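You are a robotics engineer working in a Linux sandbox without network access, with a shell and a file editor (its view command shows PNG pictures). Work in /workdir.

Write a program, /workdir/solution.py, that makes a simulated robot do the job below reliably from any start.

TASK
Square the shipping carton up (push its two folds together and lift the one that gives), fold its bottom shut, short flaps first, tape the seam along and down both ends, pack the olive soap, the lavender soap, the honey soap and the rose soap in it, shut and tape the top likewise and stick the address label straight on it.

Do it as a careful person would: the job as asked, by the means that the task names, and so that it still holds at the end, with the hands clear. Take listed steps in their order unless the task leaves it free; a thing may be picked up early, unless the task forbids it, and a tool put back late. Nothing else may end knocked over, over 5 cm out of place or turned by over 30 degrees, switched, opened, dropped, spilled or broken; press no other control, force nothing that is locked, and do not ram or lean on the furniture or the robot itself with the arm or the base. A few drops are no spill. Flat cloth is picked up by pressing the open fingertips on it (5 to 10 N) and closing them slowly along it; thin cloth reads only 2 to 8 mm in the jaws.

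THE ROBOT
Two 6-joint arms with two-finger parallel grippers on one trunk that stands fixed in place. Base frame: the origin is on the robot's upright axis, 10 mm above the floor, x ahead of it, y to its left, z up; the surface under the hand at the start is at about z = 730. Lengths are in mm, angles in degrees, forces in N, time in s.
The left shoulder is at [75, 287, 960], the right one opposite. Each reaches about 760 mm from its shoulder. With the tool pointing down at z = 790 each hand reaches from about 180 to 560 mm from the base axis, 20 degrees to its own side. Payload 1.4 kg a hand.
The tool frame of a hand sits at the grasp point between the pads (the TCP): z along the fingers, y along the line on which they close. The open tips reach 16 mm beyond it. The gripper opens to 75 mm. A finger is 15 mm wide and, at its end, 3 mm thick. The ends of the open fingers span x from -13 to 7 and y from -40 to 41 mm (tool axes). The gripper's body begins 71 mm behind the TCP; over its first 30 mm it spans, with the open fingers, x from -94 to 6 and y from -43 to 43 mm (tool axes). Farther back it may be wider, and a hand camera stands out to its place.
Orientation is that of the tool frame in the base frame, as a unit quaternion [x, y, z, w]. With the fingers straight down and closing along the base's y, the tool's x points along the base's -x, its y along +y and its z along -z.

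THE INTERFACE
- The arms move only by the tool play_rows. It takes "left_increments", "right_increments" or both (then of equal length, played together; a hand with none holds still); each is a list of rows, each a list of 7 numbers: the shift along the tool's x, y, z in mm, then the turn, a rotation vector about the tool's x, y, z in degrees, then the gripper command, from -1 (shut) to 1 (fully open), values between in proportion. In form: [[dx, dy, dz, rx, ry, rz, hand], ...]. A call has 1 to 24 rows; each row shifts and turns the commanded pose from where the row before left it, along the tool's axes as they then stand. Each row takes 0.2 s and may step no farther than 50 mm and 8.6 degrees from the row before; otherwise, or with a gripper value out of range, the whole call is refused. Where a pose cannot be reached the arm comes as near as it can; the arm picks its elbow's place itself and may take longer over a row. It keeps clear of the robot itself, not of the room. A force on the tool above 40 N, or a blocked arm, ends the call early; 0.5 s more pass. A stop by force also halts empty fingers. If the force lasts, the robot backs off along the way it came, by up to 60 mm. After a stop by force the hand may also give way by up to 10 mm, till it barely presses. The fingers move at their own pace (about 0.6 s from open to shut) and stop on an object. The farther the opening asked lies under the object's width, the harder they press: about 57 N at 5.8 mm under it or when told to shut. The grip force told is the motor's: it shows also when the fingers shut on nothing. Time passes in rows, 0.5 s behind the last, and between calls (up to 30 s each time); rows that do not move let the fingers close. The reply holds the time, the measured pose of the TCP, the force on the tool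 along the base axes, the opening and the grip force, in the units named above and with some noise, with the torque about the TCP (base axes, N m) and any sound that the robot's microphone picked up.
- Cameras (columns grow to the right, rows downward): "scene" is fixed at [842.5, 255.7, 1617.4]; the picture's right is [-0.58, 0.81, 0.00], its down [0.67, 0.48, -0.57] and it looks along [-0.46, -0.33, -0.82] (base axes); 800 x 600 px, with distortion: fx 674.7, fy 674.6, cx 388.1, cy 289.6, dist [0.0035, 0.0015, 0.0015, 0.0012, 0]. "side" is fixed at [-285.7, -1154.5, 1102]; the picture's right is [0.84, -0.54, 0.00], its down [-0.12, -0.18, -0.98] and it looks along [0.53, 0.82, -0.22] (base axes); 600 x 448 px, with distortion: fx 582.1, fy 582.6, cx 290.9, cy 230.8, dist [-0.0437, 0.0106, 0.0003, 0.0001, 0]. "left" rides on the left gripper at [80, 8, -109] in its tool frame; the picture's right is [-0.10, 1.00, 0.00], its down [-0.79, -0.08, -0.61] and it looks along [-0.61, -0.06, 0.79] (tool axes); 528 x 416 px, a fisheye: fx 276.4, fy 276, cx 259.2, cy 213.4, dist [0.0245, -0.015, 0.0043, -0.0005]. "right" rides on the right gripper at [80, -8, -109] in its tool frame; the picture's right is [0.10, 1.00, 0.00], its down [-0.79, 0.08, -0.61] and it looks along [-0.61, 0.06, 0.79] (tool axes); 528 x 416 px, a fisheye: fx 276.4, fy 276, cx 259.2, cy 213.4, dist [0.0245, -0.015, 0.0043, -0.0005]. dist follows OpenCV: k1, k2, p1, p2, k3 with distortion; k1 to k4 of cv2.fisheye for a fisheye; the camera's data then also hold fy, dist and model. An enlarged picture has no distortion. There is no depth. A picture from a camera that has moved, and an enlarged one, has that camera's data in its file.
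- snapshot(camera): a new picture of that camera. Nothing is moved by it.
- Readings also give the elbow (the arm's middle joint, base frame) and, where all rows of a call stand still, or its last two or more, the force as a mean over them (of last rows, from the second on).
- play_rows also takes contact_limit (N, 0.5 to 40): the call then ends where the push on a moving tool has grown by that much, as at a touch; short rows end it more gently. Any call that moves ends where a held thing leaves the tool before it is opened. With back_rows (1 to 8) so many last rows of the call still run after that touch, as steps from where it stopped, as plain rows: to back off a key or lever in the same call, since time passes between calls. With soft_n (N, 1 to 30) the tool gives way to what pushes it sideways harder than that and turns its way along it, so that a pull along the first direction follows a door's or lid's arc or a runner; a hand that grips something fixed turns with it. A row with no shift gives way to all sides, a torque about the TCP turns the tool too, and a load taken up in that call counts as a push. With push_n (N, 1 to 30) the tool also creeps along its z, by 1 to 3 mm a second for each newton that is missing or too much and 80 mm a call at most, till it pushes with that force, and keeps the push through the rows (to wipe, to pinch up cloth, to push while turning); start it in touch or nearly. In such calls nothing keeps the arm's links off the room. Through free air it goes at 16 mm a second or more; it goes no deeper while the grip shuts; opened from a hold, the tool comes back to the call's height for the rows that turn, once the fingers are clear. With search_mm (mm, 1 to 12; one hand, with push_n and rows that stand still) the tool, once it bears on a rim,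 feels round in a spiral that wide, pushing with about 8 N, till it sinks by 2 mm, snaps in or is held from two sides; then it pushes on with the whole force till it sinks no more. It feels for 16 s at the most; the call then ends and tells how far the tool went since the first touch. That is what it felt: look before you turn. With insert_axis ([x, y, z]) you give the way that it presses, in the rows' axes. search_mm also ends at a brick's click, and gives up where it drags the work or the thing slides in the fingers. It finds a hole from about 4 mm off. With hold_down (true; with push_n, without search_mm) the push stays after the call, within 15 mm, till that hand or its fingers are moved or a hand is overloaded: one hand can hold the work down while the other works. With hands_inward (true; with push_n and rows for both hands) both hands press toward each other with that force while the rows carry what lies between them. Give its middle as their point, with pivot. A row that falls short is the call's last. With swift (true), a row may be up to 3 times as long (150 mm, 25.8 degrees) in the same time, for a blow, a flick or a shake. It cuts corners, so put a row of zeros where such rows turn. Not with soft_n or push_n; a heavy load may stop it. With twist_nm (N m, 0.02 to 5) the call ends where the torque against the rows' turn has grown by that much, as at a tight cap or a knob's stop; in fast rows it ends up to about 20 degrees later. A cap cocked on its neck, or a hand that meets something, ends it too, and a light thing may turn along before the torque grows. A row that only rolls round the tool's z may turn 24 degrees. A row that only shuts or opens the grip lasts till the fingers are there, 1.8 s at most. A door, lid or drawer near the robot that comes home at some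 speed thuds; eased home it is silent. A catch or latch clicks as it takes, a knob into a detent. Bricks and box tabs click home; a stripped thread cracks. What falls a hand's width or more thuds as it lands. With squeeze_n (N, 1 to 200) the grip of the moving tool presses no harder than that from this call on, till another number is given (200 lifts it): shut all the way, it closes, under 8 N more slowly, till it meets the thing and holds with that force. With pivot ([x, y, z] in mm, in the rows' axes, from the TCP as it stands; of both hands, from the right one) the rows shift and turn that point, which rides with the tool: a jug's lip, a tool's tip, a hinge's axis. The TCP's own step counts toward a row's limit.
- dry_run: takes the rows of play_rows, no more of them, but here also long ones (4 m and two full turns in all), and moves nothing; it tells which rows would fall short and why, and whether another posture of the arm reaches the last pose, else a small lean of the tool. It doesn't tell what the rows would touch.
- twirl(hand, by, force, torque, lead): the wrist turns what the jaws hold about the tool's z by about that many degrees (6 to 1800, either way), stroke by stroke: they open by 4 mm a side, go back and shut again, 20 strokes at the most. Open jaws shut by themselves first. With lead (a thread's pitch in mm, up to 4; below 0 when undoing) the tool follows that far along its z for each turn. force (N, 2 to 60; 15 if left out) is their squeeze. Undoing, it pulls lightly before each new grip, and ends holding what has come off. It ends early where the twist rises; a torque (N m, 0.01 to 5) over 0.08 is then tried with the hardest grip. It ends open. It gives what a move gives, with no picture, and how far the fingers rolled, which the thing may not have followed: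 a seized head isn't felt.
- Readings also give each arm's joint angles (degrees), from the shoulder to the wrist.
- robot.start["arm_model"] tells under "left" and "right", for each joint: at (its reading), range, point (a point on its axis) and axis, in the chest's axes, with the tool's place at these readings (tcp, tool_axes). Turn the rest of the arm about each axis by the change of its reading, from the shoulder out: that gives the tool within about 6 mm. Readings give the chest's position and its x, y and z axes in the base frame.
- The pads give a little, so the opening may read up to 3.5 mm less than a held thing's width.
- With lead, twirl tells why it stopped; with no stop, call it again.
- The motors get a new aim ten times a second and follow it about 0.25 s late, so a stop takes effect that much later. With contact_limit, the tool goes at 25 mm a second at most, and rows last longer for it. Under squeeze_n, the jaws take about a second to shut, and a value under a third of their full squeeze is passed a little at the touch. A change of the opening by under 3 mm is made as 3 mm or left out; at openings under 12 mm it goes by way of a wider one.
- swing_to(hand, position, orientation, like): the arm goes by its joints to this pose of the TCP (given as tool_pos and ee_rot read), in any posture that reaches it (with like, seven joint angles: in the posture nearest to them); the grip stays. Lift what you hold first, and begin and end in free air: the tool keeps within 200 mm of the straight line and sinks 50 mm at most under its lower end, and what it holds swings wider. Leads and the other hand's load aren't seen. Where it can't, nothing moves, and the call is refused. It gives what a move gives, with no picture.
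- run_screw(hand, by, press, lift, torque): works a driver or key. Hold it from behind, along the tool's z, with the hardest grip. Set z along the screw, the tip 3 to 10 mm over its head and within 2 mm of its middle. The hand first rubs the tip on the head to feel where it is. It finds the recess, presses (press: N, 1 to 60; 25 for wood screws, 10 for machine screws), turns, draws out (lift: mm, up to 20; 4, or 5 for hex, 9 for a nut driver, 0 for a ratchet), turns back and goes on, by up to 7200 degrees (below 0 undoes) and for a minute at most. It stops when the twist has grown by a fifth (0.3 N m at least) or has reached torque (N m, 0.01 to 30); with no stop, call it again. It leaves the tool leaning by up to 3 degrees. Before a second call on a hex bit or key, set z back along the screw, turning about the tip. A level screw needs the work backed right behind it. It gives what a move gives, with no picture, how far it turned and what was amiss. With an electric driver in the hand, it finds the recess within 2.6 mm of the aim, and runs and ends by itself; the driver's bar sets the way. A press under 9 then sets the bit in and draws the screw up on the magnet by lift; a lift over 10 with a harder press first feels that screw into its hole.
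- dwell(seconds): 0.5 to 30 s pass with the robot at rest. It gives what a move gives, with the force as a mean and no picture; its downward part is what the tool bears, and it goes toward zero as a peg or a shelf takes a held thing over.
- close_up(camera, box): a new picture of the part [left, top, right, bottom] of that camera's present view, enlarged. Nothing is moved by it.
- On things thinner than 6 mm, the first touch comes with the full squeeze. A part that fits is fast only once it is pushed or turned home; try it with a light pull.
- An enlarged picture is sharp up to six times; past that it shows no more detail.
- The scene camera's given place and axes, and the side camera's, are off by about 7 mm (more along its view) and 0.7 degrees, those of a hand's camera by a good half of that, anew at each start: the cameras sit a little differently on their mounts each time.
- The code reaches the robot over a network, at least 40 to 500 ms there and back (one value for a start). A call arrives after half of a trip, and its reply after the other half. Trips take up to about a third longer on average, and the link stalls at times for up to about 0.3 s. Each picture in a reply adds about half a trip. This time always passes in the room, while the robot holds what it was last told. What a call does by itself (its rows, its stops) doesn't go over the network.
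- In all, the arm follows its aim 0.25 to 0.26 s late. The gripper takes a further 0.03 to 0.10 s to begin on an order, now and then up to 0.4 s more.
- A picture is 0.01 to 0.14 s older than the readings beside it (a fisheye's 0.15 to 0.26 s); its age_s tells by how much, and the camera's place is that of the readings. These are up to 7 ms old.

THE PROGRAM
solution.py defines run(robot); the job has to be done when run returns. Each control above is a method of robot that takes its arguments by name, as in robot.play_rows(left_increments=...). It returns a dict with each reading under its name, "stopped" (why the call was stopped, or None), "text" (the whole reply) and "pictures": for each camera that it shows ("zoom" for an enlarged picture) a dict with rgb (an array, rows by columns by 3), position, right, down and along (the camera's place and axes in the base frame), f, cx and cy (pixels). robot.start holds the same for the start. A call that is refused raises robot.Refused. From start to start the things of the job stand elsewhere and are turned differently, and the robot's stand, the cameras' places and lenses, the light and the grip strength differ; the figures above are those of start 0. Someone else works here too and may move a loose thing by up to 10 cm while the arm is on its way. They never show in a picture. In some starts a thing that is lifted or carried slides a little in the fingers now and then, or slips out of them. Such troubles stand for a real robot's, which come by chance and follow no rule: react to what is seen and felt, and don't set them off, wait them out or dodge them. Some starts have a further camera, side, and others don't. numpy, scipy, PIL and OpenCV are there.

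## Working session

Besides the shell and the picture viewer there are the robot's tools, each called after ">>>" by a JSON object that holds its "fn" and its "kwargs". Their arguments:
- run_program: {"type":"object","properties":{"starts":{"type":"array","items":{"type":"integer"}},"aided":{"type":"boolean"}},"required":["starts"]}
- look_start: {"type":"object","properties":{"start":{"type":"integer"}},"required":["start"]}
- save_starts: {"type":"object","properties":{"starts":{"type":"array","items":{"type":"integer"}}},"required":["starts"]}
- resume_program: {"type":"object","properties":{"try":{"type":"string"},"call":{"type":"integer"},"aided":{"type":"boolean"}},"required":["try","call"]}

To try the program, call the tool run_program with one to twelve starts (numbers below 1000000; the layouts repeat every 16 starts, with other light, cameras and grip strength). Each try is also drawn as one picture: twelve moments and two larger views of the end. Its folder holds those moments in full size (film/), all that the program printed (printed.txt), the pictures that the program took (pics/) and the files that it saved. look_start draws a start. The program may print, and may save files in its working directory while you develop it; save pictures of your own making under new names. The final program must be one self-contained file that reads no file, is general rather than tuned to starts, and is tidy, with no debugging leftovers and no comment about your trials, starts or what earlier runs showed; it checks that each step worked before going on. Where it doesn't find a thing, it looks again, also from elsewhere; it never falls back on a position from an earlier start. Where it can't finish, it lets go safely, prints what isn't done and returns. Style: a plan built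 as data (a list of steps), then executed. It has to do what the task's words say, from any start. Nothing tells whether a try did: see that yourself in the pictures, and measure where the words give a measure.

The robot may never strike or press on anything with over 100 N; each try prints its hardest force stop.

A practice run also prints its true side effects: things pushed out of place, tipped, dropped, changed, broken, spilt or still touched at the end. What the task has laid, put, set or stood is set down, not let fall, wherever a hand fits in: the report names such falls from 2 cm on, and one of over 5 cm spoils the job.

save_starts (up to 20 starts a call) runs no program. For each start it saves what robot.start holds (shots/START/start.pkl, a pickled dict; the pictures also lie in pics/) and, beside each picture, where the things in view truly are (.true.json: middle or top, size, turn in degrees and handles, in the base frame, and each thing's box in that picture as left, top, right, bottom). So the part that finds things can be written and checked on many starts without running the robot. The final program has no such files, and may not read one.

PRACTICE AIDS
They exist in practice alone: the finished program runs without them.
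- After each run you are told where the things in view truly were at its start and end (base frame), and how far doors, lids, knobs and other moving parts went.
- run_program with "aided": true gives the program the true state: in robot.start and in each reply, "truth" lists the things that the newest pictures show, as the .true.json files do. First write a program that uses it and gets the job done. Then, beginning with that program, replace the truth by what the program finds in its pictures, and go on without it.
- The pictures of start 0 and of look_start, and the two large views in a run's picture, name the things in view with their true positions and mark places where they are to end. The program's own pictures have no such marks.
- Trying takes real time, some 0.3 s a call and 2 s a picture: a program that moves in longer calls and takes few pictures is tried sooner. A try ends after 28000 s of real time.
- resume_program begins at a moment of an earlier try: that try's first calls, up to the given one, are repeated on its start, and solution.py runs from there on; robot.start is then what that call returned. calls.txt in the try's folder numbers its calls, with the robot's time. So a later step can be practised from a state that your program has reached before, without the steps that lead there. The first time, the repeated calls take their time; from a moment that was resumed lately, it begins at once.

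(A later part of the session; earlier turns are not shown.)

>>> {"fn": "run_program", "kwargs": {"starts": [252,253,254,255,256,257,258,259,260,261,262,267]}}

```text
start 252: the program ran to its end; ended at 1112 s after 615 calls; force stops 0; side effects: none; picture: runs/111_start252/film.png
truly, at the start (base frame, mm): olive soap middle [591.0, 196.0, 766.0], turned 173.0 degrees; shipping carton inside top [508.0, -110.0, 828.0], turned -116.0 degrees; lavender soap middle [419.0, 137.0, 766.0], turned 16.0 degrees; honey soap middle [568.0, 60.0, 766.0], turned 77.0 degrees; rose soap middle [496.0, 291.0, 766.0], turned 67.0 degrees; address label middle [704.0, 11.0, 824.0], turned -95.0 degrees; shipping carton back bottom flap middle [403.0, -226.0, 760.0], turned to 0.0 degrees (shut 90.0, open 0.0); shipping carton front bottom flap middle [468.0, -91.0, 751.0], turned to 0.0 degrees (shut 90.0, open 0.0); shipping carton right bottom flap middle [391.0, -259.0, 754.0], turned to -0.0 degrees (shut 90.0, open 0.0); shipping carton left bottom flap middle [487.0, -61.0, 757.0], turned to 0.0 degrees (shut 90.0, open 0.0); shipping carton back wall middle [478.0, -262.0, 760.0], turned to 178.0 degrees (shut 90.0, open 0.0); shipping carton right wall middle [463.0, -294.0, 754.0], turned to 2.0 degrees (shut 90.0, open 0.0); shipping carton left wall middle [559.0, -96.0, 757.0], turned to 2.0 degrees (shut 90.0, open 0.0); shipping carton back top flap middle [554.0, -299.0, 760.0], turned to 0.0 degrees (shut 90.0, open 0.0); shipping carton right top flap middle [535.0, -329.0, 754.0], turned to -0.0 degrees (shut 90.0, open 0.0); shipping carton front top flap middle [619.0, -164.0, 751.0], turned to 0.0 degrees (shut 90.0, open 0.0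)
truly, at the end (base frame, mm): shipping carton middle [556.0, -105.0, 797.0], turned -54.0 degrees; olive soap middle [536.0, -185.0, 773.0], turned 124.0 degrees; shipping carton inside top [493.0, -149.0, 757.0], turned -54.0 degrees; lavender soap middle [465.0, -112.0, 773.0], turned 128.0 degrees; honey soap middle [527.0, -195.0, 806.0], turned 125.0 degrees; rose soap middle [461.0, -116.0, 806.0], turned 128.0 degrees; address label middle [444.0, -156.0, 844.0], turned -144.0 degrees; shipping carton back top flap middle [465.0, -176.0, 842.0], turned to 90.2 degrees (shut 90.0, open 0.0); shipping carton back wall middle [434.0, -198.0, 797.0], turned to 91.9 degrees (shut 90.0, open 0.0); shipping carton right top flap middle [537.0, -212.0, 838.0], turned to 89.9 degrees (shut 90.0, open 0.0); shipping carton left top flap middle [453.0, -91.0, 838.0], turned to 89.9 degrees (shut 90.0, open 0.0); shipping carton front top flap middle [525.0, -127.0, 842.0], turned to 90.2 degrees (shut 90.0, open 0.0); shipping carton back bottom flap middle [465.0, -176.0, 751.0], turned to 90.0 degrees (shut 90.0, open 0.0); shipping carton right wall middle [560.0, -242.0, 797.0], turned to 88.1 degrees (shut 90.0, open 0.0); shipping carton left wall middle [429.0, -61.0, 797.0], turned to 88.1 degrees (shut 90.0, open 0.0); shipping carton right bottom flap middle [537.0, -212.0, 755.0], turned to 89.7 degrees (shut 90.0, open 0.0)
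truly, parts that move: shipping carton back bottom flap turns from 90 (shut) to 0 (open) degrees: 0 at the start, -3.5 to 90.3 on the way, 90 at the end; shipping carton front bottom flap turns from 90 (shut) to 0 (open) degrees: 0 at the start, -1.8 to 90.3 on the way, 90 at the end; shipping carton right bottom flap turns from 90 (shut) to 0 (open) degrees: -0 at the start, -0 to 120 on the way, 89.7 at the end; shipping carton left bottom flap turns from 90 (shut) to 0 (open) degrees: 0 at the start, 0 to 116.3 on the way, 89.7 at the end; shipping carton back wall turns from 90 (shut) to 0 (open) degrees: 178 at the start, 45 to 178 on the way, 91.9 at the end; shipping carton right wall turns from 90 (shut) to 0 (open) degrees: 2 at the start, 2 to 135 on the way, 88.1 at the end; shipping carton left wall turns from 90 (shut) to 0 (open) degrees: 2 at the start, 2 to 135 on the way, 88.1 at the end; shipping carton back top flap turns from 90 (shut) to 0 (open) degrees: 0 at the start, -2 to 90.3 on the way, 90.2 at the end
The carton is packed, taped and labelled.

start 253: the program ran to its end; ended at 1301 s after 648 calls; force stops 0; side effects: none; picture: runs/111_start253/film.png
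truly, at the start (base frame, mm): shipping carton middle [392.0, -241.0, 744.0], turned -9.0 degrees; olive soap middle [334.0, -3.0, 759.0], turned -22.0 degrees; shipping carton inside top [386.0, -280.0, 821.0], turned -9.0 degrees; lavender soap middle [289.0, 152.0, 759.0], turned -20.0 degrees; honey soap middle [448.0, -3.0, 759.0], turned -97.0 degrees; rose soap middle [529.0, 157.0, 759.0], turned 97.0 degrees; address label middle [555.0, -39.0, 818.0], turned -71.0 degrees; shipping carton left wall middle [358.0, -236.0, 751.0], turned to 2.0 degrees (shut 90.0, open 0.0); shipping carton left top flap middle [370.0, -157.0, 751.0], turned to 0.0 degrees (shut 90.0, open 0.0); shipping carton left bottom flap middle [345.0, -315.0, 751.0], turned to 0.0 degrees (shut 90.0, open 0.0); shipping carton front top flap middle [406.0, -159.0, 744.0], turned to 0.0 degrees (shut 90.0, open 0.0); shipping carton front bottom flap middle [379.0, -324.0, 744.0], turned to 0.0 degrees (shut 90.0, open 0.0); shipping carton back wall middle [540.0, -265.0, 753.0], turned to 178.0 degrees (shut 90.0, open 0.0); shipping carton back top flap middle [554.0, -182.0, 753.0], turned to 0.0 degrees (shut 90.0, open 0.0); shipping carton back bottom flap middle [527.0, -348.0, 753.0], turned to 0.0 degrees (shut 90.0, open 0.0); shipping carton right top flap middle [588.0, -192.0, 747.0], turned to -0.0 degrees (shut 90.0, open 0.0)
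truly, at the end (base frame, mm): shipping carton middle [493.0, -241.0, 790.0], turned -70.0 degrees; olive soap middle [454.0, -318.0, 766.0], turned 108.0 degrees; shipping carton inside top [421.0, -267.0, 750.0], turned -70.0 degrees; lavender soap middle [421.0, -209.0, 766.0], turned -70.0 degrees; honey soap middle [454.0, -319.0, 799.0], turned -71.0 degrees; rose soap middle [423.0, -219.0, 799.0], turned -68.0 degrees; address label middle [383.0, -283.0, 838.0], turned -160.0 degrees; shipping carton back top flap middle [387.0, -286.0, 836.0], turned to 90.2 degrees (shut 90.0, open 0.0); shipping carton left top flap middle [399.0, -200.0, 832.0], turned to 89.9 degrees (shut 90.0, open 0.0); shipping carton back wall middle [351.0, -299.0, 790.0], turned to 92.6 degrees (shut 90.0, open 0.0); shipping carton right top flap middle [445.0, -340.0, 832.0], turned to 89.9 degrees (shut 90.0, open 0.0); shipping carton front top flap middle [457.0, -254.0, 836.0], turned to 90.2 degrees (shut 90.0, open 0.0); shipping carton left wall middle [384.0, -164.0, 790.0], turned to 87.4 degrees (shut 90.0, open 0.0); shipping carton back bottom flap middle [387.0, -286.0, 744.0], turned to 90.0 degrees (shut 90.0, open 0.0); shipping carton right wall middle [460.0, -375.0, 790.0], turned to 87.4 degrees (shut 90.0, open 0.0); shipping carton left bottom flap middle [399.0, -200.0, 748.0], turned to 89.7 degrees (shut 90.0, open 0.0)
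truly, parts that move: shipping carton left wall turns from 90 (shut) to 0 (open) degrees: 2 at the start, 2 to 135 on the way, 87.4 at the end; shipping carton left top flap turns from 90 (shut) to 0 (open) degrees: 0 at the start, -0.4 to 101 on the way, 89.9 at the end; shipping carton left bottom flap turns from 90 (shut) to 0 (open) degrees: 0 at the start, 0 to 115.6 on the way, 89.7 at the end; shipping carton front top flap turns from 90 (shut) to 0 (open) degrees: 0 at the start, -3.1 to 90.3 on the way, 90.2 at the end; shipping carton front bottom flap turns from 90 (shut) to 0 (open) degrees: 0 at the start, -1.8 to 90.3 on the way, 90 at the end; shipping carton back wall turns from 90 (shut) to 0 (open) degrees: 178 at the start, 45 to 178 on the way, 92.6 at the end; shipping carton back top flap turns from 90 (shut) to 0 (open) degrees: 0 at the start, -2 to 90.3 on the way, 90.2 at the end; shipping carton back bottom flap turns from 90 (shut) to 0 (open) degrees: 0 at the start, -6.5 to 90.3 on the way, 90 at the end
The carton is packed, taped and labelled.

start 254: the program ran to its end; ended at 1174 s after 677 calls; force stops 0; side effects: none; picture: runs/111_start254/film.png
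truly, at the start (base frame, mm): shipping carton middle [333.0, -128.0, 733.0], turned -117.0 degrees; olive soap middle [377.0, 51.0, 748.0], turned 154.0 degrees; shipping carton inside top [298.0, -110.0, 810.0], turned -117.0 degrees; lavender soap middle [514.0, 183.0, 748.0], turned -27.0 degrees; honey soap middle [517.0, -15.0, 748.0], turned -17.0 degrees; rose soap middle [580.0, 67.0, 748.0], turned -135.0 degrees; address label middle [680.0, 72.0, 806.0], turned -122.0 degrees; shipping carton left wall middle [349.0, -97.0, 740.0], turned to 2.0 degrees (shut 90.0, open 0.0); shipping carton left bottom flap middle [278.0, -60.0, 740.0], turned to 0.0 degrees (shut 90.0, open 0.0); shipping carton front bottom flap middle [258.0, -89.0, 733.0], turned to 0.0 degrees (shut 90.0, open 0.0); shipping carton back wall middle [265.0, -261.0, 742.0], turned to 178.0 degrees (shut 90.0, open 0.0); shipping carton left top flap middle [420.0, -133.0, 740.0], turned to 0.0 degrees (shut 90.0, open 0.0); shipping carton front top flap middle [408.0, -166.0, 733.0], turned to 0.0 degrees (shut 90.0, open 0.0); shipping carton back bottom flap middle [190.0, -223.0, 742.0], turned to 0.0 degrees (shut 90.0, open 0.0); shipping carton back top flap middle [339.0, -299.0, 742.0], turned to 0.0 degrees (shut 90.0, open 0.0); shipping carton right wall middle [248.0, -293.0, 736.0], turned to 2.0 degrees (shut 90.0, open 0.0)
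truly, at the end (base frame, mm): shipping carton middle [487.0, -160.0, 779.0], turned -54.0 degrees; olive soap middle [477.0, -245.0, 755.0], turned 128.0 degrees; shipping carton inside top [425.0, -205.0, 739.0], turned -54.0 degrees; lavender soap middle [408.0, -156.0, 755.0], turned 127.0 degrees; honey soap middle [476.0, -240.0, 788.0], turned -54.0 degrees; rose soap middle [408.0, -158.0, 788.0], turned -54.0 degrees; address label middle [383.0, -207.0, 826.0], turned -143.0 degrees; shipping carton back top flap middle [398.0, -234.0, 824.0], turned to 90.2 degrees (shut 90.0, open 0.0); shipping carton back wall middle [367.0, -256.0, 779.0], turned to 92.6 degrees (shut 90.0, open 0.0); shipping carton right top flap middle [470.0, -268.0, 821.0], turned to 89.9 degrees (shut 90.0, open 0.0); shipping carton left top flap middle [384.0, -148.0, 821.0], turned to 89.9 degrees (shut 90.0, open 0.0); shipping carton front top flap middle [456.0, -182.0, 824.0], turned to 90.2 degrees (shut 90.0, open 0.0); shipping carton right wall middle [493.0, -298.0, 779.0], turned to 87.4 degrees (shut 90.0, open 0.0); shipping carton left wall middle [360.0, -118.0, 779.0], turned to 87.4 degrees (shut 90.0, open 0.0); red tape gun middle [324.0, -493.0, 760.0], turned -21.0 degrees; shipping carton left bottom flap middle [384.0, -148.0, 737.0], turned to 89.7 degrees (shut 90.0, open 0.0)
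truly, parts that move: shipping carton left wall turns from 90 (shut) to 0 (open) degrees: 2 at the start, 2 to 135 on the way, 87.4 at the end; shipping carton left bottom flap turns from 90 (shut) to 0 (open) degrees: 0 at the start, 0 to 119.8 on the way, 89.7 at the end; shipping carton front bottom flap turns from 90 (shut) to 0 (open) degrees: 0 at the start, -1.9 to 90.3 on the way, 90 at the end; shipping carton back wall turns from 90 (shut) to 0 (open) degrees: 178 at the start, 45 to 178 on the way, 92.6 at the end; shipping carton left top flap turns from 90 (shut) to 0 (open) degrees: 0 at the start, 0 to 101 on the way, 89.9 at the end; shipping carton front top flap turns from 90 (shut) to 0 (open) degrees: 0 at the start, -1.7 to 90.3 on the way, 90.2 at the end; shipping carton back bottom flap turns from 90 (shut) to 0 (open) degrees: 0 at the start, -4 to 90.3 on the way, 90 at the end; shipping carton back top flap turns from 90 (shut) to 0 (open) degrees: 0 at the start, -1.9 to 90.3 on the way, 90.2 at the end
Could not pack soap 1 of 4: stopped in row 3 (left hand): the held thing left the tool; the commanded pose is now the measured one
The carton is packed, taped and labelled.

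start 255: the program ran to its end; ended at 1399 s after 730 calls; force stops 0; side effects: none; picture: runs/111_start255/film.png
truly, at the start (base frame, mm): shipping carton middle [371.0, -282.0, 745.0], turned -12.0 degrees; olive soap middle [279.0, -11.0, 759.0], turned -34.0 degrees; shipping carton inside top [363.0, -321.0, 821.0], turned -12.0 degrees; lavender soap middle [301.0, 153.0, 759.0], turned 93.0 degrees; honey soap middle [473.0, -40.0, 759.0], turned -30.0 degrees; rose soap middle [486.0, 67.0, 759.0], turned -26.0 degrees; address label middle [592.0, -61.0, 818.0], turned -75.0 degrees; shipping carton left top flap middle [354.0, -197.0, 751.0], turned to 0.0 degrees (shut 90.0, open 0.0); shipping carton left wall middle [337.0, -275.0, 751.0], turned to 2.0 degrees (shut 90.0, open 0.0); shipping carton front top flap middle [389.0, -200.0, 745.0], turned to 0.0 degrees (shut 90.0, open 0.0); shipping carton left bottom flap middle [320.0, -353.0, 751.0], turned to 0.0 degrees (shut 90.0, open 0.0); shipping carton front bottom flap middle [354.0, -364.0, 745.0], turned to 0.0 degrees (shut 90.0, open 0.0); shipping carton back top flap middle [535.0, -231.0, 754.0], turned to 0.0 degrees (shut 90.0, open 0.0); shipping carton back wall middle [518.0, -313.0, 754.0], turned to 178.0 degrees (shut 90.0, open 0.0); shipping carton back bottom flap middle [501.0, -395.0, 754.0], turned to 0.0 degrees (shut 90.0, open 0.0); shipping carton right bottom flap middle [536.0, -399.0, 747.0], turned to -0.0 degrees (shut 90.0, open 0.0)
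truly, at the end (base frame, mm): shipping carton middle [419.0, -363.0, 790.0], turned -83.0 degrees; olive soap middle [355.0, -426.0, 767.0], turned 97.0 degrees; shipping carton inside top [343.0, -373.0, 751.0], turned -83.0 degrees; lavender soap middle [350.0, -323.0, 767.0], turned -80.0 degrees; honey soap middle [359.0, -428.0, 800.0], turned 98.0 degrees; rose soap middle [346.0, -324.0, 800.0], turned 99.0 degrees; address label middle [303.0, -359.0, 838.0], turned -172.0 degrees; shipping carton left top flap middle [335.0, -302.0, 832.0], turned to 89.9 degrees (shut 90.0, open 0.0); shipping carton back top flap middle [305.0, -384.0, 836.0], turned to 90.2 degrees (shut 90.0, open 0.0); shipping carton front top flap middle [381.0, -368.0, 836.0], turned to 90.2 degrees (shut 90.0, open 0.0); shipping carton left wall middle [329.0, -265.0, 790.0], turned to 87.4 degrees (shut 90.0, open 0.0); shipping carton right top flap middle [351.0, -449.0, 832.0], turned to 89.9 degrees (shut 90.0, open 0.0); shipping carton back wall middle [267.0, -389.0, 790.0], turned to 92.6 degrees (shut 90.0, open 0.0); shipping carton left bottom flap middle [335.0, -302.0, 748.0], turned to 89.7 degrees (shut 90.0, open 0.0); shipping carton back bottom flap middle [305.0, -384.0, 745.0], turned to 90.0 degrees (shut 90.0, open 0.0); shipping carton front bottom flap middle [381.0, -368.0, 745.0], turned to 90.0 degrees (shut 90.0, open 0.0)
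truly, parts that move: shipping carton left top flap turns from 90 (shut) to 0 (open) degrees: 0 at the start, 0 to 101 on the way, 89.9 at the end; shipping carton left wall turns from 90 (shut) to 0 (open) degrees: 2 at the start, 2 to 133.7 on the way, 87.4 at the end; shipping carton front top flap turns from 90 (shut) to 0 (open) degrees: 0 at the start, -3.1 to 90.3 on the way, 90.2 at the end; shipping carton left bottom flap turns from 90 (shut) to 0 (open) degrees: 0 at the start, 0 to 118 on the way, 89.7 at the end; shipping carton front bottom flap turns from 90 (shut) to 0 (open) degrees: 0 at the start, -1.8 to 90.3 on the way, 90 at the end; shipping carton back top flap turns from 90 (shut) to 0 (open) degrees: 0 at the start, -2 to 90.3 on the way, 90.2 at the end; shipping carton back wall turns from 90 (shut) to 0 (open) degrees: 178 at the start, 46.3 to 178 on the way, 92.6 at the end; shipping carton back bottom flap turns from 90 (shut) to 0 (open) degrees: 0 at the start, -6.5 to 90.3 on the way, 90 at the end
Could not stand the carton bottom up: the carton does not stay square
Could not tape the bottom: stopped in row 8 (right hand): the held thing left the tool; the commanded pose is now the measured one
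The carton is packed, taped and labelled.

start 256: the program ran to its end; ended at 1146 s after 652 calls; force stops 0; side effects: none; picture: runs/111_start256/film.png
truly, at the start (base frame, mm): shipping carton middle [339.0, -184.0, 749.0], turned -44.0 degrees; olive soap middle [295.0, 46.0, 764.0], turned -157.0 degrees; shipping carton inside top [312.0, -213.0, 826.0], turned -44.0 degrees; lavender soap middle [471.0, 208.0, 764.0], turned -164.0 degrees; honey soap middle [444.0, 40.0, 764.0], turned -55.0 degrees; rose soap middle [320.0, 248.0, 764.0], turned 90.0 degrees; address label middle [560.0, 27.0, 822.0], turned -119.0 degrees; shipping carton left wall middle [314.0, -160.0, 756.0], turned to 2.0 degrees (shut 90.0, open 0.0); shipping carton left top flap middle [369.0, -102.0, 756.0], turned to 0.0 degrees (shut 90.0, open 0.0); shipping carton left bottom flap middle [258.0, -217.0, 756.0], turned to 0.0 degrees (shut 90.0, open 0.0); shipping carton front top flap middle [397.0, -124.0, 749.0], turned to 0.0 degrees (shut 90.0, open 0.0); shipping carton front bottom flap middle [281.0, -245.0, 749.0], turned to 0.0 degrees (shut 90.0, open 0.0); shipping carton back wall middle [447.0, -289.0, 758.0], turned to 178.0 degrees (shut 90.0, open 0.0); shipping carton back top flap middle [505.0, -228.0, 758.0], turned to 0.0 degrees (shut 90.0, open 0.0); shipping carton back bottom flap middle [389.0, -349.0, 758.0], turned to 0.0 degrees (shut 90.0, open 0.0); shipping carton right wall middle [472.0, -313.0, 752.0], turned to 2.0 degrees (shut 90.0, open 0.0)
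truly, at the end (base frame, mm): shipping carton middle [511.0, -134.0, 795.0], turned -53.0 degrees; olive soap middle [496.0, -222.0, 771.0], turned -52.0 degrees; shipping carton inside top [449.0, -180.0, 755.0], turned -53.0 degrees; lavender soap middle [424.0, -138.0, 771.0], turned 128.0 degrees; honey soap middle [491.0, -225.0, 804.0], turned -52.0 degrees; rose soap middle [424.0, -140.0, 804.0], turned -48.0 degrees; address label middle [404.0, -185.0, 842.0], turned -142.0 degrees; shipping carton back top flap middle [422.0, -208.0, 840.0], turned to 90.2 degrees (shut 90.0, open 0.0); shipping carton back wall middle [392.0, -231.0, 795.0], turned to 92.6 degrees (shut 90.0, open 0.0); shipping carton right top flap middle [494.0, -243.0, 836.0], turned to 89.9 degrees (shut 90.0, open 0.0); shipping carton left top flap middle [409.0, -122.0, 836.0], turned to 89.9 degrees (shut 90.0, open 0.0); shipping carton front top flap middle [480.0, -157.0, 840.0], turned to 90.2 degrees (shut 90.0, open 0.0); shipping carton back bottom flap middle [422.0, -208.0, 749.0], turned to 90.0 degrees (shut 90.0, open 0.0); shipping carton right wall middle [518.0, -272.0, 795.0], turned to 87.4 degrees (shut 90.0, open 0.0); shipping carton left wall middle [385.0, -93.0, 795.0], turned to 87.4 degrees (shut 90.0, open 0.0); shipping carton right bottom flap middle [494.0, -243.0, 753.0], turned to 89.7 degrees (shut 90.0, open 0.0)
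truly, parts that move: shipping carton left wall turns from 90 (shut) to 0 (open) degrees: 2 at the start, 2 to 135 on the way, 87.4 at the end; shipping carton left top flap turns from 90 (shut) to 0 (open) degrees: 0 at the start, 0 to 101 on the way, 89.9 at the end; shipping carton left bottom flap turns from 90 (shut) to 0 (open) degrees: 0 at the start, 0 to 112.7 on the way, 89.7 at the end; shipping carton front top flap turns from 90 (shut) to 0 (open) degrees: 0 at the start, -1.6 to 90.3 on the way, 90.2 at the end; shipping carton front bottom flap turns from 90 (shut) to 0 (open) degrees: 0 at the start, -1.8 to 90.3 on the way, 90 at the end; shipping carton back wall turns from 90 (shut) to 0 (open) degrees: 178 at the start, 45 to 178 on the way, 92.6 at the end; shipping carton back top flap turns from 90 (shut) to 0 (open) degrees: 0 at the start, -3.4 to 90.3 on the way, 90.2 at the end; shipping carton back bottom flap turns from 90 (shut) to 0 (open) degrees: 0 at the start, -3.2 to 90.3 on the way, 90 at the end
Could not stand the carton bottom up: the carton does not stay square
The carton is packed, taped and labelled.

start 257: the program ran to its end; ended at 1169 s after 642 calls; force stops 0; side effects: none; picture: runs/111_start257/film.png
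truly, at the start (base frame, mm): shipping carton middle [369.0, -261.0, 736.0], turned -77.0 degrees; olive soap middle [380.0, -52.0, 751.0], turned -85.0 degrees; shipping carton inside top [331.0, -270.0, 813.0], turned -77.0 degrees; lavender soap middle [382.0, 39.0, 751.0], turned -7.0 degrees; honey soap middle [490.0, -16.0, 751.0], turned -8.0 degrees; rose soap middle [453.0, 138.0, 751.0], turned -119.0 degrees; address label middle [627.0, -72.0, 809.0], turned -121.0 degrees; shipping carton left bottom flap middle [283.0, -245.0, 742.0], turned to 0.0 degrees (shut 90.0, open 0.0); shipping carton left wall middle [361.0, -227.0, 742.0], turned to 2.0 degrees (shut 90.0, open 0.0); shipping carton front bottom flap middle [288.0, -280.0, 736.0], turned to 0.0 degrees (shut 90.0, open 0.0); shipping carton left top flap middle [439.0, -208.0, 742.0], turned to 0.0 degrees (shut 90.0, open 0.0); shipping carton front top flap middle [451.0, -242.0, 736.0], turned to 0.0 degrees (shut 90.0, open 0.0); shipping carton back bottom flap middle [322.0, -426.0, 745.0], turned to 0.0 degrees (shut 90.0, open 0.0); shipping carton back wall middle [404.0, -407.0, 745.0], turned to 178.0 degrees (shut 90.0, open 0.0); shipping carton back top flap middle [485.0, -387.0, 745.0], turned to 0.0 degrees (shut 90.0, open 0.0); shipping carton right bottom flap middle [334.0, -460.0, 738.0], turned to -0.0 degrees (shut 90.0, open 0.0)
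truly, at the end (base frame, mm): shipping carton middle [488.0, -180.0, 781.0], turned -57.0 degrees; olive soap middle [471.0, -258.0, 758.0], turned 124.0 degrees; shipping carton inside top [423.0, -222.0, 742.0], turned -57.0 degrees; lavender soap middle [416.0, -172.0, 758.0], turned 125.0 degrees; honey soap middle [468.0, -258.0, 791.0], turned -57.0 degrees; rose soap middle [406.0, -175.0, 791.0], turned 125.0 degrees; address label middle [378.0, -223.0, 829.0], turned -147.0 degrees; shipping carton back top flap middle [395.0, -249.0, 827.0], turned to 90.2 degrees (shut 90.0, open 0.0); shipping carton back wall middle [363.0, -269.0, 782.0], turned to 92.6 degrees (shut 90.0, open 0.0); shipping carton left top flap middle [386.0, -162.0, 823.0], turned to 89.9 degrees (shut 90.0, open 0.0); shipping carton right top flap middle [464.0, -287.0, 823.0], turned to 89.9 degrees (shut 90.0, open 0.0); shipping carton front top flap middle [456.0, -201.0, 827.0], turned to 90.2 degrees (shut 90.0, open 0.0); shipping carton left wall middle [364.0, -131.0, 781.0], turned to 87.4 degrees (shut 90.0, open 0.0); shipping carton right wall middle [486.0, -318.0, 781.0], turned to 87.4 degrees (shut 90.0, open 0.0); shipping carton back bottom flap middle [395.0, -249.0, 736.0], turned to 90.0 degrees (shut 90.0, open 0.0); shipping carton left bottom flap middle [386.0, -162.0, 740.0], turned to 89.7 degrees (shut 90.0, open 0.0)
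truly, parts that move: shipping carton left bottom flap turns from 90 (shut) to 0 (open) degrees: 0 at the start, 0 to 112.3 on the way, 89.7 at the end; shipping carton left wall turns from 90 (shut) to 0 (open) degrees: 2 at the start, 2 to 134.8 on the way, 87.4 at the end; shipping carton front bottom flap turns from 90 (shut) to 0 (open) degrees: 0 at the start, -2.3 to 90.3 on the way, 90 at the end; shipping carton left top flap turns from 90 (shut) to 0 (open) degrees: 0 at the start, 0 to 101 on the way, 89.9 at the end; shipping carton front top flap turns from 90 (shut) to 0 (open) degrees: 0 at the start, -1.8 to 90.3 on the way, 90.2 at the end; shipping carton back bottom flap turns from 90 (shut) to 0 (open) degrees: 0 at the start, -6.2 to 90.3 on the way, 90 at the end; shipping carton back wall turns from 90 (shut) to 0 (open) degrees: 178 at the start, 45.2 to 178 on the way, 92.6 at the end; shipping carton back top flap turns from 90 (shut) to 0 (open) degrees: 0 at the start, -1.9 to 90.3 on the way, 90.2 at the end
The carton is packed, taped and labelled.

start 258: the program ran to its end; ended at 1166 s after 642 calls; force stops 0; side effects: none; picture: runs/111_start258/film.png
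truly, at the start (base frame, mm): shipping carton middle [495.0, -113.0, 748.0], turned -82.0 degrees; olive soap middle [378.0, 62.0, 763.0], turned 11.0 degrees; shipping carton inside top [456.0, -119.0, 825.0], turned -82.0 degrees; lavender soap middle [336.0, 229.0, 763.0], turned -124.0 degrees; honey soap middle [502.0, 80.0, 763.0], turned 4.0 degrees; rose soap middle [489.0, 169.0, 763.0], turned 10.0 degrees; address label middle [604.0, 130.0, 822.0], turned -82.0 degrees; shipping carton left bottom flap middle [411.0, -90.0, 755.0], turned to 0.0 degrees (shut 90.0, open 0.0); shipping carton front bottom flap middle [412.0, -125.0, 748.0], turned to 0.0 degrees (shut 90.0, open 0.0); shipping carton left wall middle [490.0, -78.0, 755.0], turned to 2.0 degrees (shut 90.0, open 0.0); shipping carton back bottom flap middle [434.0, -274.0, 758.0], turned to 0.0 degrees (shut 90.0, open 0.0); shipping carton left top flap middle [569.0, -67.0, 755.0], turned to 0.0 degrees (shut 90.0, open 0.0); shipping carton right bottom flap middle [443.0, -308.0, 751.0], turned to -0.0 degrees (shut 90.0, open 0.0); shipping carton back wall middle [517.0, -261.0, 758.0], turned to 178.0 degrees (shut 90.0, open 0.0); label feeder middle [641.0, 136.0, 784.0], turned -82.0 degrees; shipping carton front top flap middle [578.0, -101.0, 748.0], turned to 0.0 degrees (shut 90.0, open 0.0)
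truly, at the end (base frame, mm): shipping carton middle [498.0, -140.0, 794.0], turned -51.0 degrees; olive soap middle [485.0, -218.0, 770.0], turned 128.0 degrees; shipping carton inside top [438.0, -188.0, 754.0], turned -51.0 degrees; lavender soap middle [421.0, -137.0, 770.0], turned -50.0 degrees; honey soap middle [483.0, -230.0, 803.0], turned 132.0 degrees; rose soap middle [414.0, -141.0, 803.0], turned 130.0 degrees; address label middle [451.0, -145.0, 842.0], turned -141.0 degrees; shipping carton back top flap middle [412.0, -218.0, 840.0], turned to 90.2 degrees (shut 90.0, open 0.0); shipping carton back wall middle [382.0, -242.0, 794.0], turned to 92.6 degrees (shut 90.0, open 0.0); shipping carton left top flap middle [395.0, -133.0, 836.0], turned to 89.9 degrees (shut 90.0, open 0.0); shipping carton right top flap middle [485.0, -249.0, 836.0], turned to 89.9 degrees (shut 90.0, open 0.0); shipping carton front top flap middle [468.0, -164.0, 840.0], turned to 90.2 degrees (shut 90.0, open 0.0); shipping carton left wall middle [369.0, -104.0, 794.0], turned to 87.4 degrees (shut 90.0, open 0.0); shipping carton back bottom flap middle [412.0, -218.0, 748.0], turned to 90.0 degrees (shut 90.0, open 0.0); shipping carton right wall middle [510.0, -278.0, 794.0], turned to 87.4 degrees (shut 90.0, open 0.0); shipping carton left bottom flap middle [395.0, -133.0, 752.0], turned to 89.7 degrees (shut 90.0, open 0.0)
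truly, parts that move: shipping carton left bottom flap turns from 90 (shut) to 0 (open) degrees: 0 at the start, 0 to 119.1 on the way, 89.7 at the end; shipping carton front bottom flap turns from 90 (shut) to 0 (open) degrees: 0 at the start, -1.8 to 90.3 on the way, 90 at the end; shipping carton left wall turns from 90 (shut) to 0 (open) degrees: 2 at the start, 2 to 135 on the way, 87.4 at the end; shipping carton back bottom flap turns from 90 (shut) to 0 (open) degrees: 0 at the start, -3.8 to 90.3 on the way, 90 at the end; shipping carton left top flap turns from 90 (shut) to 0 (open) degrees: 0 at the start, 0 to 101 on the way, 89.9 at the end; shipping carton right bottom flap turns from 90 (shut) to 0 (open) degrees: -0 at the start, -0 to 125.4 on the way, 89.7 at the end; shipping carton back wall turns from 90 (shut) to 0 (open) degrees: 178 at the start, 45 to 178 on the way, 92.6 at the end; shipping carton front top flap turns from 90 (shut) to 0 (open) degrees: 0 at the start, -1.4 to 90.3 on the way, 90.2 at the end
Could not pack soap 3 of 4: stopped in row 10 (left hand): the held thing left the tool; the commanded pose is now the measured one
The carton is packed, taped and labelled.

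start 259: the program ran to its end; ended at 1499 s after 667 calls; force stops 0; side effects: none; picture: runs/111_start259/film.png
truly, at the start (base frame, mm): olive soap middle [543.0, 121.0, 748.0], turned 179.0 degrees; shipping carton inside top [476.0, -257.0, 810.0], turned -105.0 degrees; lavender soap middle [307.0, -134.0, 748.0], turned -113.0 degrees; honey soap middle [420.0, -49.0, 748.0], turned 175.0 degrees; rose soap middle [399.0, 103.0, 748.0], turned 24.0 degrees; address label middle [560.0, -14.0, 806.0], turned -110.0 degrees; shipping carton left bottom flap middle [446.0, -213.0, 739.0], turned to 0.0 degrees (shut 90.0, open 0.0); shipping carton front bottom flap middle [434.0, -245.0, 733.0], turned to 0.0 degrees (shut 90.0, open 0.0); shipping carton back bottom flap middle [395.0, -390.0, 742.0], turned to 0.0 degrees (shut 90.0, open 0.0); shipping carton left wall middle [524.0, -233.0, 739.0], turned to 2.0 degrees (shut 90.0, open 0.0); shipping carton right bottom flap middle [389.0, -425.0, 736.0], turned to -0.0 degrees (shut 90.0, open 0.0); label feeder middle [595.0, -27.0, 769.0], turned -110.0 degrees; shipping carton back wall middle [476.0, -412.0, 742.0], turned to 178.0 degrees (shut 90.0, open 0.0); shipping carton right wall middle [466.0, -446.0, 736.0], turned to 2.0 degrees (shut 90.0, open 0.0); shipping carton left top flap middle [601.0, -254.0, 739.0], turned to 0.0 degrees (shut 90.0, open 0.0); shipping carton front top flap middle [595.0, -289.0, 733.0], turned to 0.0 degrees (shut 90.0, open 0.0)
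truly, at the end (base frame, mm): shipping carton middle [481.0, -198.0, 779.0], turned -57.0 degrees; olive soap middle [457.0, -270.0, 755.0], turned 120.0 degrees; shipping carton inside top [416.0, -239.0, 739.0], turned -57.0 degrees; lavender soap middle [400.0, -181.0, 755.0], turned -62.0 degrees; honey soap middle [466.0, -284.0, 788.0], turned -56.0 degrees; rose soap middle [407.0, -179.0, 788.0], turned -62.0 degrees; address label middle [438.0, -200.0, 826.0], turned -147.0 degrees; shipping carton back top flap middle [387.0, -266.0, 824.0], turned to 90.2 degrees (shut 90.0, open 0.0); shipping carton back wall middle [355.0, -286.0, 779.0], turned to 92.6 degrees (shut 90.0, open 0.0); shipping carton left top flap middle [379.0, -179.0, 820.0], turned to 89.9 degrees (shut 90.0, open 0.0); shipping carton right top flap middle [456.0, -305.0, 820.0], turned to 89.9 degrees (shut 90.0, open 0.0); shipping carton front top flap middle [448.0, -219.0, 824.0], turned to 90.2 degrees (shut 90.0, open 0.0); shipping carton left wall middle [357.0, -148.0, 779.0], turned to 87.4 degrees (shut 90.0, open 0.0); shipping carton right wall middle [478.0, -336.0, 779.0], turned to 87.4 degrees (shut 90.0, open 0.0); shipping carton back bottom flap middle [387.0, -266.0, 733.0], turned to 90.0 degrees (shut 90.0, open 0.0); shipping carton left bottom flap middle [379.0, -179.0, 737.0], turned to 89.7 degrees (shut 90.0, open 0.0)
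truly, parts that move: shipping carton left bottom flap turns from 90 (shut) to 0 (open) degrees: 0 at the start, 0 to 121.6 on the way, 89.7 at the end; shipping carton front bottom flap turns from 90 (shut) to 0 (open) degrees: 0 at the start, -2.1 to 90.3 on the way, 90 at the end; shipping carton back bottom flap turns from 90 (shut) to 0 (open) degrees: 0 at the start, -4.2 to 90.3 on the way, 90 at the end; shipping carton left wall turns from 90 (shut) to 0 (open) degrees: 2 at the start, 2 to 135 on the way, 87.4 at the end; shipping carton right bottom flap turns from 90 (shut) to 0 (open) degrees: -0 at the start, -0 to 123.3 on the way, 89.7 at the end; shipping carton back wall turns from 90 (shut) to 0 (open) degrees: 178 at the start, 45 to 178 on the way, 92.6 at the end; shipping carton right wall turns from 90 (shut) to 0 (open) degrees: 2 at the start, 2 to 135 on the way, 87.4 at the end; shipping carton left top flap turns from 90 (shut) to 0 (open) degrees: 0 at the start, 0 to 101.1 on the way, 89.9 at the end
Could not pack soap 2 of 4: the lavender soap is not in the fingers
Could not pack soap 2 of 4: the lavender soap was out of reach
The carton is packed, taped and labelled.

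start 260: the program ran to its end; ended at 774 s after 386 calls; force stops 0; side effects: none; picture: runs/111_start260/film.png
truly, at the start (base frame, mm): shipping carton middle [359.0, -79.0, 733.0], turned -89.0 degrees; olive soap middle [266.0, 109.0, 747.0], turned 4.0 degrees; shipping carton inside top [320.0, -80.0, 809.0], turned -89.0 degrees; lavender soap middle [244.0, 250.0, 747.0], turned -32.0 degrees; honey soap middle [393.0, 88.0, 747.0], turned 168.0 degrees; rose soap middle [474.0, 269.0, 747.0], turned 86.0 degrees; address label middle [498.0, 149.0, 806.0], turned -89.0 degrees; shipping carton left bottom flap middle [279.0, -45.0, 739.0], turned to 0.0 degrees (shut 90.0, open 0.0); shipping carton front bottom flap middle [276.0, -80.0, 733.0], turned to 0.0 degrees (shut 90.0, open 0.0); shipping carton left wall middle [359.0, -44.0, 739.0], turned to 2.0 degrees (shut 90.0, open 0.0); shipping carton back bottom flap middle [279.0, -230.0, 742.0], turned to 0.0 degrees (shut 90.0, open 0.0); shipping carton left top flap middle [439.0, -42.0, 739.0], turned to 0.0 degrees (shut 90.0, open 0.0); shipping carton back wall middle [362.0, -229.0, 742.0], turned to 178.0 degrees (shut 90.0, open 0.0); shipping carton front top flap middle [443.0, -77.0, 733.0], turned to 0.0 degrees (shut 90.0, open 0.0); shipping carton right bottom flap middle [283.0, -265.0, 735.0], turned to -0.0 degrees (shut 90.0, open 0.0); shipping carton right wall middle [363.0, -264.0, 735.0], turned to 2.0 degrees (shut 90.0, open 0.0)
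truly, at the end (base frame, mm): shipping carton middle [388.0, 82.0, 787.0], turned -77.0 degrees; olive soap middle [264.0, 111.0, 747.0], turned 5.0 degrees; shipping carton inside top [336.0, 61.0, 852.0], turned -77.0 degrees; lavender soap middle [244.0, 250.0, 747.0], turned -32.0 degrees; honey soap middle [399.0, 170.0, 757.0], turned 168.0 degrees; rose soap middle [474.0, 269.0, 747.0], turned 86.0 degrees; address label middle [498.0, 149.0, 806.0], turned -89.0 degrees; shipping carton left wall middle [379.0, 115.0, 798.0], turned to 2.0 degrees (shut 90.0, open 0.0); shipping carton left bottom flap middle [302.0, 99.0, 781.0], turned to -0.9 degrees (shut 90.0, open 0.0); shipping carton left top flap middle [455.0, 130.0, 816.0], turned to -1.4 degrees (shut 90.0, open 0.0); shipping carton right bottom flap middle [352.0, -112.0, 747.0], turned to 1.5 degrees (shut 90.0, open 0.0); shipping carton back bottom flap middle [339.0, -80.0, 757.0], turned to -1.1 degrees (shut 90.0, open 0.0); red tape gun middle [421.0, -469.0, 760.0], turned 11.0 degrees; shipping carton front bottom flap middle [307.0, 66.0, 769.0], turned to 1.3 degrees (shut 90.0, open 0.0); shipping carton right wall middle [428.0, -97.0, 764.0], turned to 2.0 degrees (shut 90.0, open 0.0); shipping carton front top flap middle [468.0, 98.0, 806.0], turned to 1.7 degrees (shut 90.0, open 0.0)
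truly, parts that move: shipping carton left bottom flap turns from 90 (shut) to 0 (open) degrees: 0 at the start, -0.9 to 0 on the way, -0.9 at the end; shipping carton front bottom flap turns from 90 (shut) to 0 (open) degrees: 0 at the start, 0 to 1.3 on the way, 1.3 at the end; shipping carton left wall turns from 90 (shut) to 0 (open) degrees: 2 at the start, 2 to 2 on the way, 2 at the end; shipping carton back bottom flap turns from 90 (shut) to 0 (open) degrees: 0 at the start, -1.1 to 0 on the way, -1.1 at the end; shipping carton left top flap turns from 90 (shut) to 0 (open) degrees: 0 at the start, -1.4 to 0 on the way, -1.4 at the end; shipping carton back wall turns from 90 (shut) to 0 (open) degrees: 178 at the start, 178 to 178 on the way, 178 at the end; shipping carton front top flap turns from 90 (shut) to 0 (open) degrees: 0 at the start, 0 to 1.7 on the way, 1.7 at the end; shipping carton right bottom flap turns from 90 (shut) to 0 (open) degrees: -0 at the start, -0 to 1.5 on the way, 1.5 at the end
Could not move the soaps out of the way: the honey soap is not in the fingers
Could not move the soaps out of the way: the honey soap was out of reach
Could not square the carton up: the finger has slipped over the fold
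Could not square the carton up: the carton does not stay square
Could not square the carton up: the carton does not stay square
Could not square the carton up: the carton does not stay square
Could not square the carton up: the carton does not stay square
Could not square the carton up: the carton does not stay square
Could not square the carton up: the fold has not given
Could not square the carton up: the carton does not stay square
Not done: square the carton up; stand the carton bottom up; bring the carton before the hands; fold the first short bottom flap; fold the second short bottom flap; fold the long bottom flaps; tape the bottom; lay the tape gun aside; roll the carton onto its side; stand the carton on its bottom; bring the carton near the soaps; pack soap 1 of 4; pack soap 2 of 4; pack soap 3 of 4; pack soap 4 of 4; bring the carton back before the hands; fold the first short top flap; fold the second short top flap; fold the long top flaps; tape the top; lay the tape gun aside; stick the label on; smooth the label down; put the tape gun back

start 261: the program ran to its end; ended at 1456 s after 775 calls; force stops 0; side effects: none; picture: runs/111_start261/film.png
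truly, at the start (base frame, mm): shipping carton middle [401.0, -272.0, 745.0], turned -91.0 degrees; olive soap middle [611.0, -16.0, 760.0], turned 19.0 degrees; shipping carton inside top [361.0, -271.0, 822.0], turned -91.0 degrees; lavender soap middle [478.0, 59.0, 760.0], turned -28.0 degrees; honey soap middle [386.0, 126.0, 760.0], turned -104.0 degrees; rose soap middle [430.0, -64.0, 760.0], turned -99.0 degrees; address label middle [609.0, -186.0, 818.0], turned -88.0 degrees; shipping carton left bottom flap middle [322.0, -235.0, 752.0], turned to 0.0 degrees (shut 90.0, open 0.0); shipping carton front bottom flap middle [317.0, -270.0, 745.0], turned to 0.0 degrees (shut 90.0, open 0.0); shipping carton left wall middle [402.0, -237.0, 752.0], turned to 2.0 degrees (shut 90.0, open 0.0); shipping carton left top flap middle [482.0, -239.0, 752.0], turned to 0.0 degrees (shut 90.0, open 0.0); shipping carton front top flap middle [485.0, -274.0, 745.0], turned to 0.0 degrees (shut 90.0, open 0.0); shipping carton back bottom flap middle [314.0, -420.0, 754.0], turned to 0.0 degrees (shut 90.0, open 0.0); shipping carton back wall middle [397.0, -422.0, 754.0], turned to 178.0 degrees (shut 90.0, open 0.0); shipping carton right bottom flap middle [317.0, -455.0, 748.0], turned to -0.0 degrees (shut 90.0, open 0.0); shipping carton right wall middle [397.0, -457.0, 748.0], turned to 2.0 degrees (shut 90.0, open 0.0)
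truly, at the end (base frame, mm): shipping carton middle [460.0, -372.0, 791.0], turned -92.0 degrees; olive soap middle [404.0, -429.0, 767.0], turned -89.0 degrees; shipping carton inside top [384.0, -369.0, 751.0], turned -92.0 degrees; lavender soap middle [390.0, -317.0, 767.0], turned -93.0 degrees; honey soap middle [402.0, -424.0, 800.0], turned -91.0 degrees; rose soap middle [401.0, -319.0, 800.0], turned -91.0 degrees; address label middle [419.0, -376.0, 838.0], turned 0.0 degrees; shipping carton back top flap middle [345.0, -375.0, 836.0], turned to 90.2 degrees (shut 90.0, open 0.0); shipping carton left top flap middle [387.0, -299.0, 833.0], turned to 89.9 degrees (shut 90.0, open 0.0); shipping carton front top flap middle [422.0, -370.0, 836.0], turned to 90.2 degrees (shut 90.0, open 0.0); shipping carton back wall middle [307.0, -374.0, 791.0], turned to 92.6 degrees (shut 90.0, open 0.0); shipping carton left wall middle [386.0, -261.0, 791.0], turned to 87.4 degrees (shut 90.0, open 0.0); shipping carton right top flap middle [380.0, -446.0, 833.0], turned to 89.9 degrees (shut 90.0, open 0.0); shipping carton left bottom flap middle [387.0, -299.0, 749.0], turned to 89.7 degrees (shut 90.0, open 0.0); shipping carton back bottom flap middle [345.0, -375.0, 745.0], turned to 90.0 degrees (shut 90.0, open 0.0); shipping carton right wall middle [380.0, -485.0, 791.0], turned to 87.4 degrees (shut 90.0, open 0.0)
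truly, parts that move: shipping carton left bottom flap turns from 90 (shut) to 0 (open) degrees: 0 at the start, 0 to 115.4 on the way, 89.7 at the end; shipping carton front bottom flap turns from 90 (shut) to 0 (open) degrees: 0 at the start, -1.9 to 90.3 on the way, 90 at the end; shipping carton left wall turns from 90 (shut) to 0 (open) degrees: 2 at the start, 2 to 133.8 on the way, 87.4 at the end; shipping carton left top flap turns from 90 (shut) to 0 (open) degrees: 0 at the start, 0 to 101 on the way, 89.9 at the end; shipping carton front top flap turns from 90 (shut) to 0 (open) degrees: 0 at the start, -1.4 to 90.3 on the way, 90.2 at the end; shipping carton back bottom flap turns from 90 (shut) to 0 (open) degrees: 0 at the start, -6.2 to 90.3 on the way, 90 at the end; shipping carton back wall turns from 90 (shut) to 0 (open) degrees: 178 at the start, 46.2 to 178 on the way, 92.6 at the end; shipping carton right bottom flap turns from 90 (shut) to 0 (open) degrees: -0 at the start, -0 to 129 on the way, 89.7 at the end
Could not pack soap 1 of 4: stopped in row 4 (left hand): the held thing left the tool; the commanded pose is now the measured one
Could not pack soap 4 of 4: the rose soap was out of reach
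The carton is packed, taped and labelled.

start 262: the program ran to its end; ended at 1242 s after 633 calls; force stops 0; side effects: none; picture: runs/111_start262/film.png
truly, at the start (base frame, mm): shipping carton middle [485.0, -192.0, 741.0], turned -54.0 degrees; olive soap middle [400.0, 18.0, 756.0], turned 35.0 degrees; shipping carton inside top [453.0, -216.0, 818.0], turned -54.0 degrees; lavender soap middle [531.0, 22.0, 756.0], turned -22.0 degrees; honey soap middle [545.0, 196.0, 756.0], turned -164.0 degrees; rose soap middle [573.0, 100.0, 756.0], turned -12.0 degrees; address label middle [650.0, -15.0, 814.0], turned -88.0 degrees; shipping carton left bottom flap middle [400.0, -211.0, 748.0], turned to 0.0 degrees (shut 90.0, open 0.0); shipping carton front bottom flap middle [418.0, -242.0, 741.0], turned to 0.0 degrees (shut 90.0, open 0.0); shipping carton left wall middle [464.0, -164.0, 748.0], turned to 2.0 degrees (shut 90.0, open 0.0); shipping carton left top flap middle [529.0, -117.0, 748.0], turned to 0.0 degrees (shut 90.0, open 0.0); shipping carton front top flap middle [553.0, -143.0, 741.0], turned to 0.0 degrees (shut 90.0, open 0.0); shipping carton back bottom flap middle [506.0, -363.0, 750.0], turned to 0.0 degrees (shut 90.0, open 0.0); shipping carton back wall middle [574.0, -313.0, 750.0], turned to 178.0 degrees (shut 90.0, open 0.0); shipping carton right bottom flap middle [530.0, -389.0, 744.0], turned to -0.0 degrees (shut 90.0, open 0.0); shipping carton right wall middle [595.0, -342.0, 744.0], turned to 2.0 degrees (shut 90.0, open 0.0)
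truly, at the end (base frame, mm): shipping carton middle [512.0, -161.0, 787.0], turned -54.0 degrees; olive soap middle [490.0, -239.0, 763.0], turned 124.0 degrees; shipping carton inside top [449.0, -206.0, 747.0], turned -54.0 degrees; lavender soap middle [440.0, -153.0, 763.0], turned 125.0 degrees; honey soap middle [495.0, -244.0, 796.0], turned 123.0 degrees; rose soap middle [430.0, -159.0, 796.0], turned 128.0 degrees; address label middle [401.0, -208.0, 834.0], turned -146.0 degrees; shipping carton back top flap middle [422.0, -234.0, 832.0], turned to 90.2 degrees (shut 90.0, open 0.0); shipping carton back wall middle [391.0, -257.0, 787.0], turned to 92.6 degrees (shut 90.0, open 0.0); shipping carton right top flap middle [493.0, -269.0, 829.0], turned to 89.9 degrees (shut 90.0, open 0.0); shipping carton left top flap middle [409.0, -148.0, 829.0], turned to 89.9 degrees (shut 90.0, open 0.0); shipping carton front top flap middle [481.0, -184.0, 832.0], turned to 90.2 degrees (shut 90.0, open 0.0); shipping carton back bottom flap middle [422.0, -234.0, 741.0], turned to 90.0 degrees (shut 90.0, open 0.0); shipping carton left wall middle [385.0, -118.0, 787.0], turned to 87.4 degrees (shut 90.0, open 0.0); shipping carton right wall middle [517.0, -299.0, 787.0], turned to 87.4 degrees (shut 90.0, open 0.0); shipping carton right bottom flap middle [493.0, -269.0, 745.0], turned to 89.7 degrees (shut 90.0, open 0.0)
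truly, parts that move: shipping carton left bottom flap turns from 90 (shut) to 0 (open) degrees: 0 at the start, 0 to 117.1 on the way, 89.7 at the end; shipping carton front bottom flap turns from 90 (shut) to 0 (open) degrees: 0 at the start, -1.8 to 90.3 on the way, 90 at the end; shipping carton left wall turns from 90 (shut) to 0 (open) degrees: 2 at the start, 2 to 135 on the way, 87.4 at the end; shipping carton left top flap turns from 90 (shut) to 0 (open) degrees: 0 at the start, 0 to 101.1 on the way, 89.9 at the end; shipping carton front top flap turns from 90 (shut) to 0 (open) degrees: 0 at the start, -1.5 to 90.3 on the way, 90.2 at the end; shipping carton back bottom flap turns from 90 (shut) to 0 (open) degrees: 0 at the start, -4.4 to 90.3 on the way, 90 at the end; shipping carton back wall turns from 90 (shut) to 0 (open) degrees: 178 at the start, 45 to 178 on the way, 92.6 at the end; shipping carton right bottom flap turns from 90 (shut) to 0 (open) degrees: -0 at the start, -0 to 124.2 on the way, 89.7 at the end
The carton is packed, taped and labelled.

start 267: the program ran to its end; ended at 1241 s after 628 calls; force stops 0; side effects: none; picture: runs/111_start267/film.png
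truly, at the start (base frame, mm): shipping carton middle [442.0, -265.0, 747.0], turned -53.0 degrees; olive soap middle [426.0, -40.0, 761.0], turned 149.0 degrees; shipping carton inside top [411.0, -289.0, 823.0], turned -53.0 degrees; lavender soap middle [389.0, 200.0, 761.0], turned -176.0 degrees; honey soap middle [569.0, 176.0, 761.0], turned 146.0 degrees; rose soap middle [340.0, 56.0, 761.0], turned -107.0 degrees; address label middle [612.0, 9.0, 820.0], turned -130.0 degrees; shipping carton left bottom flap middle [357.0, -285.0, 753.0], turned to 0.0 degrees (shut 90.0, open 0.0); shipping carton left wall middle [421.0, -237.0, 753.0], turned to 2.0 degrees (shut 90.0, open 0.0); shipping carton front bottom flap middle [375.0, -315.0, 747.0], turned to 0.0 degrees (shut 90.0, open 0.0); shipping carton left top flap middle [485.0, -189.0, 753.0], turned to 0.0 degrees (shut 90.0, open 0.0); shipping carton front top flap middle [509.0, -214.0, 747.0], turned to 0.0 degrees (shut 90.0, open 0.0); shipping carton back bottom flap middle [466.0, -435.0, 756.0], turned to 0.0 degrees (shut 90.0, open 0.0); shipping carton back wall middle [533.0, -384.0, 756.0], turned to 178.0 degrees (shut 90.0, open 0.0); shipping carton back top flap middle [600.0, -334.0, 756.0], turned to 0.0 degrees (shut 90.0, open 0.0); shipping carton right bottom flap middle [490.0, -461.0, 749.0], turned to -0.0 degrees (shut 90.0, open 0.0)
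truly, at the end (base frame, mm): shipping carton middle [456.0, -208.0, 792.0], turned -62.0 degrees; olive soap middle [430.0, -284.0, 768.0], turned -61.0 degrees; shipping carton inside top [388.0, -244.0, 753.0], turned -62.0 degrees; lavender soap middle [366.0, -201.0, 768.0], turned 114.0 degrees; honey soap middle [431.0, -283.0, 801.0], turned 118.0 degrees; rose soap middle [376.0, -186.0, 801.0], turned 106.0 degrees; address label middle [343.0, -242.0, 840.0], turned -152.0 degrees; shipping carton back top flap middle [357.0, -268.0, 838.0], turned to 90.2 degrees (shut 90.0, open 0.0); shipping carton right top flap middle [423.0, -313.0, 834.0], turned to 89.9 degrees (shut 90.0, open 0.0); shipping carton back wall middle [324.0, -286.0, 792.0], turned to 92.6 degrees (shut 90.0, open 0.0); shipping carton left top flap middle [357.0, -181.0, 834.0], turned to 89.9 degrees (shut 90.0, open 0.0); shipping carton front top flap middle [422.0, -226.0, 838.0], turned to 90.2 degrees (shut 90.0, open 0.0); shipping carton right wall middle [443.0, -346.0, 792.0], turned to 87.4 degrees (shut 90.0, open 0.0); shipping carton left wall middle [337.0, -148.0, 792.0], turned to 87.4 degrees (shut 90.0, open 0.0); shipping carton back bottom flap middle [357.0, -268.0, 747.0], turned to 90.0 degrees (shut 90.0, open 0.0); shipping carton right bottom flap middle [423.0, -313.0, 750.0], turned to 89.7 degrees (shut 90.0, open 0.0)
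truly, parts that move: shipping carton left bottom flap turns from 90 (shut) to 0 (open) degrees: 0 at the start, 0 to 120.8 on the way, 89.7 at the end; shipping carton left wall turns from 90 (shut) to 0 (open) degrees: 2 at the start, 2 to 135 on the way, 87.4 at the end; shipping carton front bottom flap turns from 90 (shut) to 0 (open) degrees: 0 at the start, -2.1 to 90.3 on the way, 90 at the end; shipping carton left top flap turns from 90 (shut) to 0 (open) degrees: 0 at the start, 0 to 101.1 on the way, 89.9 at the end; shipping carton front top flap turns from 90 (shut) to 0 (open) degrees: 0 at the start, -1.2 to 90.3 on the way, 90.2 at the end; shipping carton back bottom flap turns from 90 (shut) to 0 (open) degrees: 0 at the start, -6.6 to 90.3 on the way, 90 at the end; shipping carton back wall turns from 90 (shut) to 0 (open) degrees: 178 at the start, 45 to 178 on the way, 92.6 at the end; shipping carton back top flap turns from 90 (shut) to 0 (open) degrees: 0 at the start, -1.9 to 90.3 on the way, 90.2 at the end
Could not fold the first short bottom flap: a short flap has not taken its fold
The carton is packed, taped and labelled.
```

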